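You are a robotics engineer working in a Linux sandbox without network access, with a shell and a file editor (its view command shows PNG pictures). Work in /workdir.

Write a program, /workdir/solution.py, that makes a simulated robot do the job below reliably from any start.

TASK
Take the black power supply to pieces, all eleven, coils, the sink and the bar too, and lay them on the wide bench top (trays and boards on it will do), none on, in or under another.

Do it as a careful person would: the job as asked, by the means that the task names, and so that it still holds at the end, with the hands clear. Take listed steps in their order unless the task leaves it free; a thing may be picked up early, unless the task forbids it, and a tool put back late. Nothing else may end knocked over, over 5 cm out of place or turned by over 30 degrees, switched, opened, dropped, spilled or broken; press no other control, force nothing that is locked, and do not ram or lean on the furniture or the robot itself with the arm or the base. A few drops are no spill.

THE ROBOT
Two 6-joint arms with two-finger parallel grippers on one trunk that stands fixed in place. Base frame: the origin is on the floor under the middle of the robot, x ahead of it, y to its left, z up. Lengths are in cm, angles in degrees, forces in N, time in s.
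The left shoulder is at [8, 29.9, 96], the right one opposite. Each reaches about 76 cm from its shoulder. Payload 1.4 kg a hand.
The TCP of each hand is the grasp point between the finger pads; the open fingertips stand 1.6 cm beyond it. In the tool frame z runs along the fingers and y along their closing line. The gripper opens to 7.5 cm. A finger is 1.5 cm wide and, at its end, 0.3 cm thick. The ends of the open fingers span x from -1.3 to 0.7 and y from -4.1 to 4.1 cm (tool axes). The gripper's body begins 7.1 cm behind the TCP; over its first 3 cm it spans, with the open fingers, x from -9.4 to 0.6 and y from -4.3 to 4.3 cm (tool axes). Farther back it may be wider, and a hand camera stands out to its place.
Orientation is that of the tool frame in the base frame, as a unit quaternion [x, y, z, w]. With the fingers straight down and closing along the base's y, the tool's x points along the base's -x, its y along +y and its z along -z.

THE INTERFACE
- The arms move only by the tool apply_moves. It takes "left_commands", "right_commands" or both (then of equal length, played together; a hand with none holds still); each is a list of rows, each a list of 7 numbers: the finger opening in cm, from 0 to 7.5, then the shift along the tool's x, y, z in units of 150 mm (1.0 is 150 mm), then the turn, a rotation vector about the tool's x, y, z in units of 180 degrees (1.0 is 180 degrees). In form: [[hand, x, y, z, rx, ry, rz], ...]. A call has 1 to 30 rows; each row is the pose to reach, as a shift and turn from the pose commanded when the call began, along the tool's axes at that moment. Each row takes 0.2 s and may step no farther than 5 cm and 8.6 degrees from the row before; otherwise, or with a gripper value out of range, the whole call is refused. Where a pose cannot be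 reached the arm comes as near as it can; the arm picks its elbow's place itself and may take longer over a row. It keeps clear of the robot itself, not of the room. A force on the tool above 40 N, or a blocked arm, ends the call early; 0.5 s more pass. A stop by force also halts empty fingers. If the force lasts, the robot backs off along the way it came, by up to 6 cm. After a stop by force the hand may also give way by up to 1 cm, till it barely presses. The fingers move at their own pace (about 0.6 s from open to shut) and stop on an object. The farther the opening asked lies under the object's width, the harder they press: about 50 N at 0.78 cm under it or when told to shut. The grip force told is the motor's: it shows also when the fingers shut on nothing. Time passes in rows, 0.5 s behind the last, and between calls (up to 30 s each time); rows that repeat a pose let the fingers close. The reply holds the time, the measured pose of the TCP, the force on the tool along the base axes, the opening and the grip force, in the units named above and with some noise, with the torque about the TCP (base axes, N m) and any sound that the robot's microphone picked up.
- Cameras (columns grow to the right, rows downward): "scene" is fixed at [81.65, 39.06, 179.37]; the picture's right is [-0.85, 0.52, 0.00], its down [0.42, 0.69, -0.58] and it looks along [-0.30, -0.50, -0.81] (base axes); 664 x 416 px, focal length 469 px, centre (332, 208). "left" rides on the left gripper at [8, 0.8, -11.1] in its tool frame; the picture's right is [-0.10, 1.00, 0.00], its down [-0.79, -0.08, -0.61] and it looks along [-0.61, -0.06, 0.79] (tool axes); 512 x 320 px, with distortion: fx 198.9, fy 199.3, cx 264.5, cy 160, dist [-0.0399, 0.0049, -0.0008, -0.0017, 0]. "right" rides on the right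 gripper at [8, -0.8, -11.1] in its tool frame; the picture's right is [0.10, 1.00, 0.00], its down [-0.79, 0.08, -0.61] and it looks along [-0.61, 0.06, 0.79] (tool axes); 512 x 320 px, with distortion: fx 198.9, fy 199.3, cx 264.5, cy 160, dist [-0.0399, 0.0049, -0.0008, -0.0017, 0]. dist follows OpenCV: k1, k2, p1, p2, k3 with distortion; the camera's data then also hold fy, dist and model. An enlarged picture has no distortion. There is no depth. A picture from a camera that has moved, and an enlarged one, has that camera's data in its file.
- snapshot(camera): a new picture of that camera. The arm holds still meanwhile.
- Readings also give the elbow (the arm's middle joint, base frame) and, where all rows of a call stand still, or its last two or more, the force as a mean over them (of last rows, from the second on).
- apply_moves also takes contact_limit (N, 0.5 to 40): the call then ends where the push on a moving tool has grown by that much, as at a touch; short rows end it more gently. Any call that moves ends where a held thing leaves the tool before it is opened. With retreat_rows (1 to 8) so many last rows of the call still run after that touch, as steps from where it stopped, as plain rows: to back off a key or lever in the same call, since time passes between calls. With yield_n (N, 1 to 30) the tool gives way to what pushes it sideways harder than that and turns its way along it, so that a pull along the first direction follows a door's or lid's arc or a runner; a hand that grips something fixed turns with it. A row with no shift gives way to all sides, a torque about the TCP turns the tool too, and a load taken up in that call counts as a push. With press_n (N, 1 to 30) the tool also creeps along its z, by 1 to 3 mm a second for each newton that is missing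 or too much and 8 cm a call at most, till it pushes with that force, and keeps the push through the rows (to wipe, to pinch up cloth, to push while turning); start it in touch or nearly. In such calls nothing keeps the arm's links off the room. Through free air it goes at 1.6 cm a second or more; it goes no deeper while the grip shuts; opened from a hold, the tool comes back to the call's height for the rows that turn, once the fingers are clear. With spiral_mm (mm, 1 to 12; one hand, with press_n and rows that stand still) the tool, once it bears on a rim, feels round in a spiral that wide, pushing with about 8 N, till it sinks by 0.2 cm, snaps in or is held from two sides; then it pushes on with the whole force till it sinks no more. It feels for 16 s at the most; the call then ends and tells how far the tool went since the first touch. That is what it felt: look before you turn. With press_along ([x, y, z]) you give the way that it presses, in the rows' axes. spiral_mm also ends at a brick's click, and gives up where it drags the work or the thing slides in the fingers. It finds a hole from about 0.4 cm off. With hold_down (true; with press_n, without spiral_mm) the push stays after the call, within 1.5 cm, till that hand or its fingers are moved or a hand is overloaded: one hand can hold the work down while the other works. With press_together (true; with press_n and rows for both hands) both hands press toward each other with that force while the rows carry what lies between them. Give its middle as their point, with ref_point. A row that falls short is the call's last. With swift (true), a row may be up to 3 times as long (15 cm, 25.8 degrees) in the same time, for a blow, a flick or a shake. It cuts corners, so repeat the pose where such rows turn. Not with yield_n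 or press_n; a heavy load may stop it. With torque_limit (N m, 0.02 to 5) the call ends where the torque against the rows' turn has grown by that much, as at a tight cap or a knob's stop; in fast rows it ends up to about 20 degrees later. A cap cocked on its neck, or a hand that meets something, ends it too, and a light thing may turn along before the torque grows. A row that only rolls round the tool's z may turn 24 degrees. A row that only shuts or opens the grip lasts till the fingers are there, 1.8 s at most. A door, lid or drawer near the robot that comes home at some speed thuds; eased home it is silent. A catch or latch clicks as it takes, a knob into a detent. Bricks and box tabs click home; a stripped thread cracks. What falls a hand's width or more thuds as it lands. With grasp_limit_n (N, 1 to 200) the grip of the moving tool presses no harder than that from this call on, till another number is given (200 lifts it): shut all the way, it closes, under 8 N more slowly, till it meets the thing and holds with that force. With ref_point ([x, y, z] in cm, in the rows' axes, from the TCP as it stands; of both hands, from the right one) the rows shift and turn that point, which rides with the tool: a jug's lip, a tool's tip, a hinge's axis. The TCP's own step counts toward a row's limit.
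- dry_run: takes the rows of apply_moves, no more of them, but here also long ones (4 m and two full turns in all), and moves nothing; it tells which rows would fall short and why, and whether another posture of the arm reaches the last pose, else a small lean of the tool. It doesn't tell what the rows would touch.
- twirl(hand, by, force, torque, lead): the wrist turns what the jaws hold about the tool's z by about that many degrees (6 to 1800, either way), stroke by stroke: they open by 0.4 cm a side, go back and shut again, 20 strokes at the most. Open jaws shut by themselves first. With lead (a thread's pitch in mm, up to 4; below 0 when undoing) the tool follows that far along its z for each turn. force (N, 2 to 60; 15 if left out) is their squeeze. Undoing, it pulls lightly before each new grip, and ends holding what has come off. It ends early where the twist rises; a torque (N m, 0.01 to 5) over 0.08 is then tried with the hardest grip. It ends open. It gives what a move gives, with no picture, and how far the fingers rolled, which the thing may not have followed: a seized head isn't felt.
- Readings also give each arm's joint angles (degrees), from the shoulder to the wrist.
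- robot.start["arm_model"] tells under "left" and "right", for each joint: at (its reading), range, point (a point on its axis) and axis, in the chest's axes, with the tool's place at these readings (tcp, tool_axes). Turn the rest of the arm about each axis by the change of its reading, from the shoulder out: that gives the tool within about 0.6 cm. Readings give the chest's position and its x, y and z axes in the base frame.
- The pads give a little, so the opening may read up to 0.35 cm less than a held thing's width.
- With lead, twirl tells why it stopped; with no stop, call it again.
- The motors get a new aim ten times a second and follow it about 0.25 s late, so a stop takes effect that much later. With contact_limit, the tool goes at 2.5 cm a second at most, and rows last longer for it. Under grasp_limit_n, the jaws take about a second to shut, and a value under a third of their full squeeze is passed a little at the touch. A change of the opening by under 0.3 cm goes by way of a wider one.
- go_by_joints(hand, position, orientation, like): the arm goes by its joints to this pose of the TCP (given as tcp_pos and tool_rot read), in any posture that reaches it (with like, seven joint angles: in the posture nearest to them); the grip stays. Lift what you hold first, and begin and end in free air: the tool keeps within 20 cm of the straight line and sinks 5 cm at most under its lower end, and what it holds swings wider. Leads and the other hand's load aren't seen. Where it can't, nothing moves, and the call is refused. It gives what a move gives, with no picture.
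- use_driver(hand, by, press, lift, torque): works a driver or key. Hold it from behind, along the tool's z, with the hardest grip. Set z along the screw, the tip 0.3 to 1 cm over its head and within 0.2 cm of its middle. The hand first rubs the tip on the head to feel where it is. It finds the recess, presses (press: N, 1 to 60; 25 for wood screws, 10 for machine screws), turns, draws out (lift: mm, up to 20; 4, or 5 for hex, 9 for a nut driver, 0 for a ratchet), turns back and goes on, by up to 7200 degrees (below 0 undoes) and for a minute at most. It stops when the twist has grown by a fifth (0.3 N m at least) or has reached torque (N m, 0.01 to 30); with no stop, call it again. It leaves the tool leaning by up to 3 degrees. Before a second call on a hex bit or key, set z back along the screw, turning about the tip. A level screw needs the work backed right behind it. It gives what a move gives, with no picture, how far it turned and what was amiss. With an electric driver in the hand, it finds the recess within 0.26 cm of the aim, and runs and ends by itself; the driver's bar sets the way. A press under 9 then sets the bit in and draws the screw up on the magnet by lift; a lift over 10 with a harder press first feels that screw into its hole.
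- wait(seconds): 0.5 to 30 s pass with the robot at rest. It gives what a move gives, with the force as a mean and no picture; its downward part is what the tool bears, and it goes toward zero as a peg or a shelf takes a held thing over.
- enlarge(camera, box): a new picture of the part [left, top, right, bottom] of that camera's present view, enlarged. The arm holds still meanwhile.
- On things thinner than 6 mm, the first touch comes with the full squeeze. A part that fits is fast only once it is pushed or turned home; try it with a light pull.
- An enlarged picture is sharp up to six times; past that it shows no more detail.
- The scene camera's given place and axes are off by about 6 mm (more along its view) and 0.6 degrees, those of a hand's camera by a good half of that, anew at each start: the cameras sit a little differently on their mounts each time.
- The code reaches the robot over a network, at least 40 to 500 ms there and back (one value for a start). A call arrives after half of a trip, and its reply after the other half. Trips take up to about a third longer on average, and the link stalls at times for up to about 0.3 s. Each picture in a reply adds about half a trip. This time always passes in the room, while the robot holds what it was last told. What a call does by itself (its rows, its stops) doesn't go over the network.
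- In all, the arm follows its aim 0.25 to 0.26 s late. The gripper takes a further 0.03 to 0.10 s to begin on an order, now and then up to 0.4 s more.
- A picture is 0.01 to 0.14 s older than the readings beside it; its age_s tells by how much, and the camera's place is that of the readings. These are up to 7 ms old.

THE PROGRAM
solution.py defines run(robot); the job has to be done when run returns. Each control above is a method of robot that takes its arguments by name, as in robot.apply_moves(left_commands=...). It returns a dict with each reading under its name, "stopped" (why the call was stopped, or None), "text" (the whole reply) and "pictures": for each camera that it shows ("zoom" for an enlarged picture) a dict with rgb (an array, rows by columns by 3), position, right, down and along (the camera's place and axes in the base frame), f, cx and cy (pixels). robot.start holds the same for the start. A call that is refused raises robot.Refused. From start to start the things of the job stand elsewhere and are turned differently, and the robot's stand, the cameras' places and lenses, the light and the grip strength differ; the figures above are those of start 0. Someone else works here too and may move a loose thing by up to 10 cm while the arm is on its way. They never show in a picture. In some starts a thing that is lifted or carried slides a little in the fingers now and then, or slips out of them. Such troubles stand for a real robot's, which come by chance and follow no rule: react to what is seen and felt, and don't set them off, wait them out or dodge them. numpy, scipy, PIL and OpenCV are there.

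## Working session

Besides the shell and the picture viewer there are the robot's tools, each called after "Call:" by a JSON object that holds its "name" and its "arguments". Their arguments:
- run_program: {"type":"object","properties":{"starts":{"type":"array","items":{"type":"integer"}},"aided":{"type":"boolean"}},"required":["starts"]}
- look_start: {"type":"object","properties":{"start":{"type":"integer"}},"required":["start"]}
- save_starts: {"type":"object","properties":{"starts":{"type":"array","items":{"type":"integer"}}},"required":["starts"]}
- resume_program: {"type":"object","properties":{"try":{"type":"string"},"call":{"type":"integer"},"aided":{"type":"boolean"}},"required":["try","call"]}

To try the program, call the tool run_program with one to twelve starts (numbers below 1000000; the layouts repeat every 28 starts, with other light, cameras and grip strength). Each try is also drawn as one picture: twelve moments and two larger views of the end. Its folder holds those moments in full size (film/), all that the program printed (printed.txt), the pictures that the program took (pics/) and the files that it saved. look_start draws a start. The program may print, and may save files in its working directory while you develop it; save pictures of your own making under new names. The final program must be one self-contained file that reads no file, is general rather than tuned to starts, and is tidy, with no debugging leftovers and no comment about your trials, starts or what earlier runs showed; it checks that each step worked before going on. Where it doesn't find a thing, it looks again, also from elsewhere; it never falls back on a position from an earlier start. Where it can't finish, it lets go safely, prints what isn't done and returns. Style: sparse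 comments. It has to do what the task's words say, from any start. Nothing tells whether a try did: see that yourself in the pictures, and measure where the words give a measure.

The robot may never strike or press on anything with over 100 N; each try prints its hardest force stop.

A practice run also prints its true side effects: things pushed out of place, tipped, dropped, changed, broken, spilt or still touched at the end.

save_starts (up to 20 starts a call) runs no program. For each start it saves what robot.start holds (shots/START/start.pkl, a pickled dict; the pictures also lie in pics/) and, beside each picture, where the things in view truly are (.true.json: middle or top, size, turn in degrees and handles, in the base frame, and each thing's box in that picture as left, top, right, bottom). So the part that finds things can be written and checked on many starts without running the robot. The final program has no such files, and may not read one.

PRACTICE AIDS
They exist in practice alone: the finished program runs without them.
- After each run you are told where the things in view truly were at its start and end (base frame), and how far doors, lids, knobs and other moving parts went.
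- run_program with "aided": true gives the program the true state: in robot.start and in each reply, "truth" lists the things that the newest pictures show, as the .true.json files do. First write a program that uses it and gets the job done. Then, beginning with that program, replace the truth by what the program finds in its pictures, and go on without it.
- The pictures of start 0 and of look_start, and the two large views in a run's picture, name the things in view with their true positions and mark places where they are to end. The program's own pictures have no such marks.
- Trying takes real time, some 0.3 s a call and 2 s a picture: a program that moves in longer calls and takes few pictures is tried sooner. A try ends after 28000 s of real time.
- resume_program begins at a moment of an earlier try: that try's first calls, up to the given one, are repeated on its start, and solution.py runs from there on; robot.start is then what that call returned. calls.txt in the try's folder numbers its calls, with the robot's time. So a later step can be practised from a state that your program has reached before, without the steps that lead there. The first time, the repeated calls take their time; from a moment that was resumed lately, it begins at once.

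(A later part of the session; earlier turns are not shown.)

```bash
cd /workdir && wc -l src/*.py dev/*.py && cat dev/build.sh && cat src/a_core.py
```

```text
   484 src/a_core.py
   217 src/b_vision.py
    81 src/c_bench.py
   178 src/c_search.py
   758 src/d_job.py
   448 dev/base.py
    21 dev/cal1.py
    38 dev/cal2.py
   115 dev/calrun.py
    30 dev/colours.py
    10 dev/downs.py
     3 dev/drops.py
     5 dev/ed.py
    83 dev/fake.py
     2 dev/fake_extra.py
    39 dev/g1.py
    18 dev/g2.py
    54 dev/hooks.py
   111 dev/hooks2.py
    66 dev/inner.py
    40 dev/kin.py
    14 dev/lay.py
    89 dev/lib0.py
    11 dev/m1.py
    45 dev/m2.py
    18 dev/m3.py
    10 dev/maps.py
    15 dev/mont.py
    13 dev/ov.py
    24 dev/p1.py
   156 dev/search_proto.py
    47 dev/search_test.py
    52 dev/shape.py
    11 dev/show.py
    10 dev/strays.py
    28 dev/tips.py
     9 dev/tips2.py
     8 dev/truth.py
    13 dev/util.py
     9 dev/v1.py
    91 dev/vis0.py
    39 dev/x1.py
    60 dev/x2.py
    24 dev/x3.py
    34 dev/x4.py
    35 dev/x5.py
    48 dev/x6.py
    20 dev/x7.py
    42 dev/x8.py
    38 dev/xlib.py
     9 dev/xlook.py
  3823 total
#!/bin/bash
# usage: build.sh ["python line"]  (development build)
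cd /workdir; cat src/*.py dev/hooks2.py > solution.py; echo "$1" >> solution.py; python3 -c "import solution"
"""Takes the black power supply to pieces and lays the pieces apart on the bench."""
import itertools

import cv2
import numpy as np
from scipy.ndimage import gaussian_filter, map_coordinates
from scipy.spatial.transform import Rotation

BENCH_Z = 76.0
UP = np.array([0.0, 0.0, 1.0])
JOINTS = [0, 1, 3, 4, 5, 6]
LIMITS = np.array([[-148, 173], [-88, 118], [2, 175], [-88, 88], [2, 178], [-118, 118]], float)
UPPER_ARM, FOREARM, WRIST_LINK, ELBOW_BEND = 26.4, 25.223, 7.4, 13.76
WRIST = np.array([-4.4, 0.0, -16.63])
STIFFNESS = np.array([80.0, 80, 80, 40, 15, 10])
MOST_GIVE = 7.0
FLIP = np.diag([-1.0, 1.0, -1.0])
TIP = np.array([0.0, 0.0, 1.65])
PAD = np.array([0.0, 0.0, 1.0])
FREE_AIR = 88.3


class Trouble(Exception):
    pass


def rot(axis, deg):
    a = np.radians(np.asarray(deg, float))
    i, j = (axis + 1) % 3, (axis + 2) % 3
    m = np.zeros(a.shape + (3, 3))
    m[..., axis, axis] = 1
    m[..., i, i] = m[..., j, j] = np.cos(a)
    m[..., j, i] = np.sin(a)
    m[..., i, j] = -np.sin(a)
    return m


def rz(deg):
    return rot(2, deg)


def from_rv(deg):
    return Rotation.from_rotvec(deg, degrees=True).as_matrix()


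def to_rv(m):
    return Rotation.from_matrix(m).as_rotvec(degrees=True)


def mv(m, v):
    return np.einsum("...ij,...j->...i", m, v)


def tr(m):
    return np.swapaxes(m, -1, -2)


def wrap(deg):
    return (deg + 180) % 360 - 180


def norm(v):
    return np.linalg.norm(v, axis=-1)


def lattice(*spans):
    axes = [np.linspace(a, b, n) for a, b, n in spans]
    return np.stack(np.meshgrid(*axes), -1).reshape(-1, len(axes))


def corners(box):
    return lattice(*[(a, b, 2) for a, b in np.reshape(box, (3, 2))])


def box_axes(box):
    """The edge directions and lengths of a box given by its corners."""
    edges = box[[2, 4, 1]] - box[0]
    return edges / norm(edges)[:, None], norm(edges)


def levelling(box):
    """The least turn that brings a face of the box level."""
    axes = box_axes(box)[0]
    normal = axes[np.argmax(np.abs(axes[:, 2]))]
    pivot = np.cross(normal * np.sign(normal[2]), UP)
    return from_rv(pivot / (norm(pivot) + 1e-9) * np.degrees(np.arcsin(norm(pivot))))


def upright(box):
    """The box as it stands once it has settled on the bench."""
    turn = levelling(box)
    level = (box - box.mean(0)) @ turn.T
    foot = box.mean(0) - level[:, 2].max() * turn[2]
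    return level + [foot[0], foot[1], BENCH_Z + level[:, 2].max()]


def box_distance(points, boxes):
    """How far each point lies outside the nearest box (below 0: inside)."""
    least = np.full(points.shape[:-1], 99.0)
    for box in boxes:
        axes, size = box_axes(box)
        d = np.abs((points - box.mean(0)) @ axes.T) - size / 2
        least = np.minimum(least, norm(np.maximum(d, 0)) + np.minimum(d.max(-1), 0))
    return least


def clearance(points, boxes):
    return min(points[..., 2].min() - BENCH_Z, box_distance(points, boxes).min())


def hand(yaw, lean=0.0, roll=0.0):
    """Fingers down, camera behind them; lean swings the tips ahead."""
    return rz(yaw) @ rot(1, -np.asarray(lean, float)) @ FLIP @ rz(roll)


def hand_points(opening, step=1.3):
    """Points on the fingers, the gripper's body and the camera, in the tool's frame."""
    points = []
    for h in np.arange(0, 6.6, step / 1.6):
        back = np.interp(h, (0, 5, 6.5), (-0.7, -4.9, -9.4))
        thick = np.interp(h, (0, 2.8, 6.9), (0.3, 0.75, 2.1))
        for x in np.linspace(back, 0.6, 2 + int(-back / step / 1.5)):
            points += [(x, s * (opening / 2 + t), TIP[2] - h) for s in (-1, 1) for t in (0, thick)]
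    return np.vstack([points, lattice((-9.4, 0.6, 6), (-4.3, 4.3, 5), (-7.1, -7.1, 1)),
                      lattice((6.8, 10.3, 3), (-2.1, 2.1, 3), (-13.8, -10, 2))])


OPEN_HAND = hand_points(7.5, 4)


def lowest(p, R):
    return p[..., 2] + (R[..., 2, :] @ OPEN_HAND.T).min(-1)


def forward(q, sign):
    turn = rz(-sign * q[..., 0])
    a = np.radians(np.stack([q[..., 1], q[..., 1] + q[..., 2] - ELBOW_BEND, q[..., 1:4].sum(-1)], -1))
    links = np.array([UPPER_ARM, FOREARM, WRIST_LINK])
    wrist = turn[..., 0] * (2 + np.sin(a) @ links)[..., None] + UP * (np.cos(a) @ links)[..., None]
    R = (turn @ rot(1, q[..., 1:4].sum(-1) - 180) @ rot(0, sign * (q[..., 4] - 90))
         @ rz(sign * q[..., 5]) @ FLIP)
    return wrist + [6, 30 * sign, 96] - R @ WRIST, R


def inverse(p, R, sign):
    """Joint angles, and how many degrees they keep from their limits (below 0: out of reach)."""
    w = p + R @ WRIST - [6, 30 * sign, 96]
    azimuth = np.degrees(np.arctan2(w[..., 1], w[..., 0]))
    m = rz(-azimuth) @ R @ FLIP
    pitch = np.degrees(np.arctan2(m[..., 0, 2], m[..., 2, 2]))
    tilt = np.degrees(np.arcsin(np.clip(-m[..., 1, 2], -1, 1)))
    roll = np.degrees(np.arctan2(m[..., 1, 0], m[..., 1, 1]))
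    r = norm(w[..., :2]) - 2 + WRIST_LINK * np.sin(np.radians(pitch))
    h = w[..., 2] + WRIST_LINK * np.cos(np.radians(pitch))
    cos = (r * r + h * h - UPPER_ARM ** 2 - FOREARM ** 2) / (2 * UPPER_ARM * FOREARM)
    bend = np.arccos(np.clip(cos, -1, 1))
    q1 = np.degrees(np.arctan2(r, h) - np.arctan2(FOREARM * np.sin(bend), UPPER_ARM + FOREARM * np.cos(bend)))
    q2 = np.degrees(bend) + ELBOW_BEND
    q = np.stack([-sign * azimuth, q1, q2, pitch + 180 - q1 - q2, 90 + sign * tilt, sign * roll], -1)
    margin = np.minimum(q - LIMITS[:, 0], LIMITS[:, 1] - q).min(-1)
    return q, np.minimum(margin, np.where(cos < 1, np.degrees(bend), 100 * (1 - cos)) - 22)


def braced(p, R, sign, force):
    """The pose to command so that the soft arm, held at p, R, pushes with this force."""
    q = inverse(p, R, sign)[0]
    p0, R0 = forward(q, sign)
    levers = (forward(q + 0.1 * np.eye(6), sign)[0] - p0) / np.radians(0.1) / 100
    give = np.degrees(levers @ force / STIFFNESS)
    p1, R1 = forward(q + give / max(1, np.abs(give).max() / MOST_GIVE), sign)
    return p + p1 - p0, R1 @ R0.T @ R


class Camera:
    """A picture and the pose it was taken from: x_camera = R (x - c)."""

    def __init__(self, pic, R=None, c=None):
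        self.pic = pic
        self.f = pic["f"]
        self.centre = np.array([pic["cx"], pic["cy"]]) - 0.5
        if R is None:
            u, _, v = np.linalg.svd(np.array([pic["right"], pic["down"], pic["along"]]))
            R, c = u @ v, np.array(pic["position"], float)
        self.R, self.c = R, c

    def project(self, x):
        v = (np.asarray(x) - self.c) @ self.R.T
        return self.f * v[..., :2] / np.maximum(v[..., 2:], 0.5) + self.centre

    def ray(self, u):
        d = (np.asarray(u, float) - self.centre) / self.f
        return np.concatenate([d, np.ones(d.shape[:-1] + (1,))], -1) @ self.R

    def hit(self, u, z):
        d = self.ray(u)
        return self.c + d * (z - self.c[2]) / d[..., 2:]

    def into(self, R, t):
        return Camera(self.pic, self.R @ R, R.T @ (self.c - t))

    def inside(self, u, border=0):
        h, w = self.pic["rgb"].shape[:2]
        return ((u >= border) & (u <= [w - 1 - border, h - 1 - border])).all(-1)

    def flatten(self, image, z, x0, y0, nx, ny, step):
        """The image as it lies on the level plane z; columns run along x, rows along y."""
        x, y = np.meshgrid(x0 + step * np.arange(nx), y0 + step * np.arange(ny))
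        u = self.project(np.dstack([x, y, np.full_like(x, z)])).astype(np.float32)
        return cv2.remap(image, u[..., 0], u[..., 1], cv2.INTER_LINEAR), self.inside(u)


# Errors of one arm: joint zeros, shift and turn of its base, turn of its camera,
# and a shift and turn that hold only near the present posture.
ARM_SPREAD = np.array([1.2, 1.2, 1.2, 3.5, 2.0, 2.0] + [1.2] * 3 + [0.6] * 3 + [0.4] * 3
                      + [0.1] * 3 + [0.2] * 3)
FINGER_TIP = np.array([0.55, 0.0, 1.68])


class Filter:
    """Kalman filter over both arms' errors and the supply's x, y and yaw."""

    def __init__(self):
        self.x = np.zeros(45)
        self.P = np.diag(np.r_[ARM_SPREAD, ARM_SPREAD, 3, 3, 10] ** 2)

    @property
    def supply(self):
        return rz(self.x[44]), np.array([self.x[42], self.x[43], BENCH_Z])

    def loosen_supply(self, cm, deg):
        self.P[42:, 42:] += np.diag([cm, cm, deg]) ** 2

    def forget_local(self, arm, travel):
        k = np.arange(15, 21) + arm.first
        keep = np.exp(-travel / 15)
        self.x[k] *= keep
        self.P[k] *= keep
        self.P[:, k] *= keep
        self.P[k, k] += (1 - keep ** 2) * ARM_SPREAD[15:] ** 2

    def predict(self, arm, pic, x=None):
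        """The camera in the supply's frame, and its Jacobian (shift in cm, turn in degrees)."""
        xs = (self.x if x is None else x) + np.vstack([np.zeros(45), 0.01 * np.eye(45)])
        R, c = arm.camera_pose(pic, xs[:, arm.first:arm.first + 21])
        turn = rz(xs[:, 44])
        c = mv(tr(turn), c - np.c_[xs[:, 42:44], np.full(46, BENCH_Z)])
        R = R @ turn
        return Camera(pic, R[0], c[0]), np.c_[c[1:] - c[0], to_rv(tr(R[1:]) @ R[0])].T / 0.01

    def surprise(self, arm, seen, noise):
        cam, J = self.predict(arm, seen.pic)
        e = np.r_[seen.c - cam.c, to_rv(seen.R.T @ cam.R)]
        return e @ np.linalg.solve(J @ self.P @ J.T + noise, e)

    def update(self, arm, seen, noise):
        x = self.x
        for _ in range(3):
            cam, J = self.predict(arm, seen.pic, x)
            e = np.r_[seen.c - cam.c, to_rv(seen.R.T @ cam.R)] + J @ (x - self.x)
            gain = self.P @ J.T @ np.linalg.inv(J @ self.P @ J.T + noise)
            x = self.x + gain @ e
        self.x = x
        self.P = self.P - gain @ J @ self.P
        self.P = (self.P + self.P.T) / 2


class Arm:
    """One arm, moved in true bench coordinates through the filter's model of its errors."""

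    def __init__(self, robot, name, belief):
        self.robot, self.name, self.belief = robot, name, belief
        self.sign = s = 1 if name == "left" else -1
        self.first = 0 if s > 0 else 21
        self.reply = robot.start
        self.cmd = self.read()
        self.opening = 7.5
        self.adrift = False
        self.load = self.other = None
        self.cam_at = np.array([8.04, 0.78 * s, -11.07])
        u, _, v = np.linalg.svd([[-0.0972 * s, 0.9953, 0], [-0.787, -0.077 * s, -0.612],
                                 [-0.6091, -0.0593 * s, 0.7909]])
        self.cam_axes = u @ v
        self.tip_seen = self.cam_axes @ (FINGER_TIP - self.cam_at)

    def get(self, key):
        return np.array(self.reply[self.name + "_" + key], float)

    def read(self):
        return self.get("tcp_pos"), Rotation.from_quat(self.get("tool_rot")).as_matrix()

    @property
    def errors(self):
        return self.belief.x[self.first:self.first + 21]

    @property
    def width(self):
        return float(self.get("grip_width"))

    def true(self, p, R, e=None):
        e = self.errors if e is None else e
        q = inverse(p, R, self.sign)[0]
        p0, R0 = forward(q, self.sign)
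        p1, R1 = forward(q + e[..., :6], self.sign)
        base, turn = np.array([6, 30 * self.sign, 96]), from_rv(e[..., 9:12])
        p = mv(turn, p1 + p - p0 - base) + base + e[..., 6:9] + e[..., 15:18]
        return p, from_rv(e[..., 18:21]) @ turn @ R1 @ tr(R0) @ R

    def to_read(self, p, R):
        rp, rR = p, R
        for _ in range(4):
            tp, tR = self.true(rp, rR)
            rp, rR = rp + p - tp, from_rv(to_rv(R @ tr(tR) @ rR))
        return rp, rR

    def pose(self):
        return self.true(*self.read())

    def aim(self):
        return self.true(*self.cmd)

    def margin(self, p, R):
        return inverse(*self.to_read(p, R), self.sign)[1]

    def mounted(self, p, R, e=None):
        e = self.errors if e is None else e
        axes = self.cam_axes @ from_rv(e[..., 12:15])
        return axes @ tr(R), p + mv(R, FINGER_TIP - mv(tr(axes), self.tip_seen))

    def tool_in(self, pic, e=None):
        cam = Camera(pic)
        R = cam.R.T @ self.cam_axes
        return self.true(cam.c - R @ self.cam_at, R, e)

    def camera_pose(self, pic, e=None):
        return self.mounted(*self.tool_in(pic, e), e)

    def pixels(self, points, p, R):
        """Where points would lie in the whole picture, were the hand at p, R."""
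        axes, c = self.mounted(p, R)
        v = (points - c[..., None, :]) @ tr(axes)
        return 199 * v[..., :2] / np.maximum(v[..., 2:], 0.5) + [264.5, 160]

    def enlarge(self, box):
        box = [int(round(v)) for v in box]
        return self.robot.enlarge(camera=self.name, box=box)["pictures"]["zoom"]

    def photo(self, points, border=8):
        u = np.clip(self.pixels(np.asarray(points, float), *self.pose()), 0, [512, 320])
        low, high = u.min(0) - border, u.max(0) + border
        half = np.clip(((high - low) / [3.2, 2]).max(), 27, 160) * np.array([1.6, 1])
        middle = np.clip((low + high) / 2, half, [512, 320] - half)
        pic = self.enlarge(np.r_[middle - half, middle + half])
        return Camera(pic, *self.camera_pose(pic))

    def bearing(self, p):
        return np.degrees(np.arctan2(p[..., 1] - 30 * self.sign, p[..., 0] - 6))

    def leaned(self, p, R):
        """R, leaned away from the shoulder as far as it takes to reach p."""
        axis = -rz(self.bearing(p))[:, 1]
        options = from_rv(np.arange(0, 41, 2)[:, None] * axis) @ R
        margins = self.margin(np.tile(p, (len(options), 1)), options)
        return options[np.argmax(margins >= min(3, margins.max()))]

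    def viewpoint(self, target, distance, swing=0, tilt=10):
        """A pose that shows the target clear of the fingers, from as steeply above as can be reached."""
        tilts, turn = np.arange(tilt, 71, 3), self.bearing(target) + swing
        R = hand(turn, tilts - 16)
        p = target + distance * (rz(turn) @ rot(1, -tilts))[..., 2] - R @ self.cam_at
        p[:, 2] += np.maximum(FREE_AIR + 1 - lowest(p, R), 0)
        margins = self.margin(p, R)
        if margins.max() < 8 and abs(swing) > 10:
            return self.viewpoint(target, distance, swing * 0.75, tilt)
        best = np.argmax(margins >= min(8, margins.max()))
        return p[best], R[best]

    def play(self, ps, Rs, opening=None, **options):
        """Runs poses given as readings; returns why it stopped early, or None."""
        q, margin = inverse(ps, Rs, self.sign)
        if margin.min() < min(-14, inverse(*self.cmd, self.sign)[1] - 1):
            raise Trouble(f"the {self.name} arm cannot reach there")
        (p0, R0), (p1, R1) = forward(q, self.sign), forward(np.clip(q, *(LIMITS + [0.7, -0.7]).T), self.sign)
        ps, Rs = ps + p1 - p0, R1 @ tr(R0) @ Rs
        if opening is not None:
            self.opening = float(np.clip(opening, 0, 7.5))
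        for i in range(0, len(ps), 30):
            p0, R0 = self.cmd
            p, R = ps[i:i + 30], Rs[i:i + 30]
            rows = np.c_[np.full(len(p), self.opening), (p - p0) @ R0 / 15, to_rv(R0.T @ R) / 180]
            self.reply = self.robot.apply_moves(**{self.name + "_commands": rows.tolist()}, **options)
            self.cmd = p[-1], R[-1]
            self.belief.forget_local(self, norm(p[-1] - p0) + norm(to_rv(R0.T @ R[-1])) / 5)
            stop = self.reply["stopped"]
            if "row's line" in self.reply["text"]:
                line = np.linspace(np.vstack([p0, p[:-1]]), p, 10).reshape(-1, 3)
                k = np.argmin(norm(line - self.read()[0]))
                self.cmd, self.adrift = (line[k], R[k % len(p)]), True
            elif stop or "out of reach" in self.reply["text"] and norm(self.read()[0] - p[-1]) > 3:
                self.cmd, self.adrift = self.read(), True
                stop = stop or "out of reach"
            elif "out of reach" in self.reply["text"]:
                self.adrift = True
            if stop:
                if self.other.name + " hand" in stop:
                    self.other.reply, self.other.adrift = self.reply, True
                    self.other.cmd = self.other.read()
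                return stop
        return None

    def move(self, way, opening=None, step=2.5, turn=8.0, hold=0, **options):
        """Straight lines through the true poses in way; a third item sets that leg's step."""
        p0, R0 = self.cmd
        ps, Rs = [], []
        for leg in way:
            p, R = self.to_read(np.asarray(leg[0], float), leg[1])
            rv = to_rv(R0.T @ R)
            n = int(max(norm(p - p0) / (leg[2] if len(leg) > 2 else step), norm(rv) / turn)) + 1
            t = np.arange(1, n + 1)[:, None] / n
            ps += list(p0 + t * (p - p0))
            Rs += list(R0 @ from_rv(t * rv))
            p0, R0 = p, R
        return self.play(np.array(ps + [p0] * hold), np.array(Rs + [R0] * hold), opening, **options)

    def shift(self, by, **options):
        p, R = self.aim()
        return self.move([(p + by, R)], **options)

    def approach(self, p, R, **options):
        """Moves so that the hand itself, with its present sag, ends at p, R."""
        (at, S), (aim, T) = self.pose(), self.aim()
        return self.move([(p + aim - at, T @ S.T @ R)], **options)

    def rise(self):
        p, R = self.aim()
        lacking = FREE_AIR - lowest(p, R)
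        if lacking > 0.4:
            top = p + lacking * UP
            self.move([(p + min(lacking, 5) * UP, self.leaned(p + min(lacking, 5) * UP, R), 1.5),
                       (top, self.leaned(top, R))])

    def travel(self, p, R, opening=None):
        """The empty hand goes by the joints, above all that stands on the bench."""
        self.rise()
        start = inverse(*self.cmd, self.sign)[0]
        end, margin = inverse(*self.to_read(np.asarray(p, float), R), self.sign)
        if margin < -2:
            raise Trouble(f"the {self.name} arm cannot reach there")
        q = np.linspace(start, end, 200)
        ps, Rs = forward(q, self.sign)
        low = lowest(ps, Rs)
        sag = np.maximum(min(low[0], low[-1]) - low, 0)
        q[:, 1] -= np.degrees(sag / norm(ps[:, :2] - [6, 30 * self.sign]))
        ps, Rs = forward(q, self.sign)
        steps = np.maximum(norm(np.diff(ps, axis=0)) / 4.5, norm(to_rv(tr(Rs[:-1]) @ Rs[1:])) / 14)
        length = np.r_[0, np.cumsum(steps + 1e-6)]
        t = np.linspace(0, 1, int(length[-1] * 1.1) + 3)[1:]
        rows = np.minimum(np.searchsorted(length, length[-1] * (t - np.sin(2 * np.pi * t) / 14)), 199)
        if self.play(ps[rows], Rs[rows], opening, swift=True):
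            raise Trouble(f"the {self.name} arm was stopped on its way")
        if self.adrift:
            self.reply = self.robot.go_by_joints(hand=self.name, position=self.cmd[0].tolist(),
                                                 orientation=Rotation.from_matrix(self.cmd[1]).as_quat().tolist(),
                                                 like=self.get("joint angles").tolist())
            self.adrift = False

    def grip(self, opening, rows=1, **options):
        return self.play(np.array([self.cmd[0]] * rows), np.array([self.cmd[1]] * rows), opening, **options)

    def settle(self, p, R, within=0.1, tries=2):
        """Works off what friction and sag leave between the hand and p, R."""
        goal = self.to_read(np.asarray(p, float), R)
        for _ in range(tries):
            at = self.read()
            miss, twist = goal[0] - at[0], to_rv(goal[1] @ at[1].T)
            if norm(miss) < within and norm(twist) < 1:
                break
            miss, twist = miss / max(1, norm(miss) / 1.5), twist / max(1, norm(twist) / 5)
            if self.play((self.cmd[0] + miss)[None], (from_rv(twist) @ self.cmd[1])[None]):
                break
        return norm(goal[0] - self.read()[0])

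    def lag(self):
        """How far the hand hangs under its command."""
        return self.cmd[0][2] - self.read()[0][2]
```

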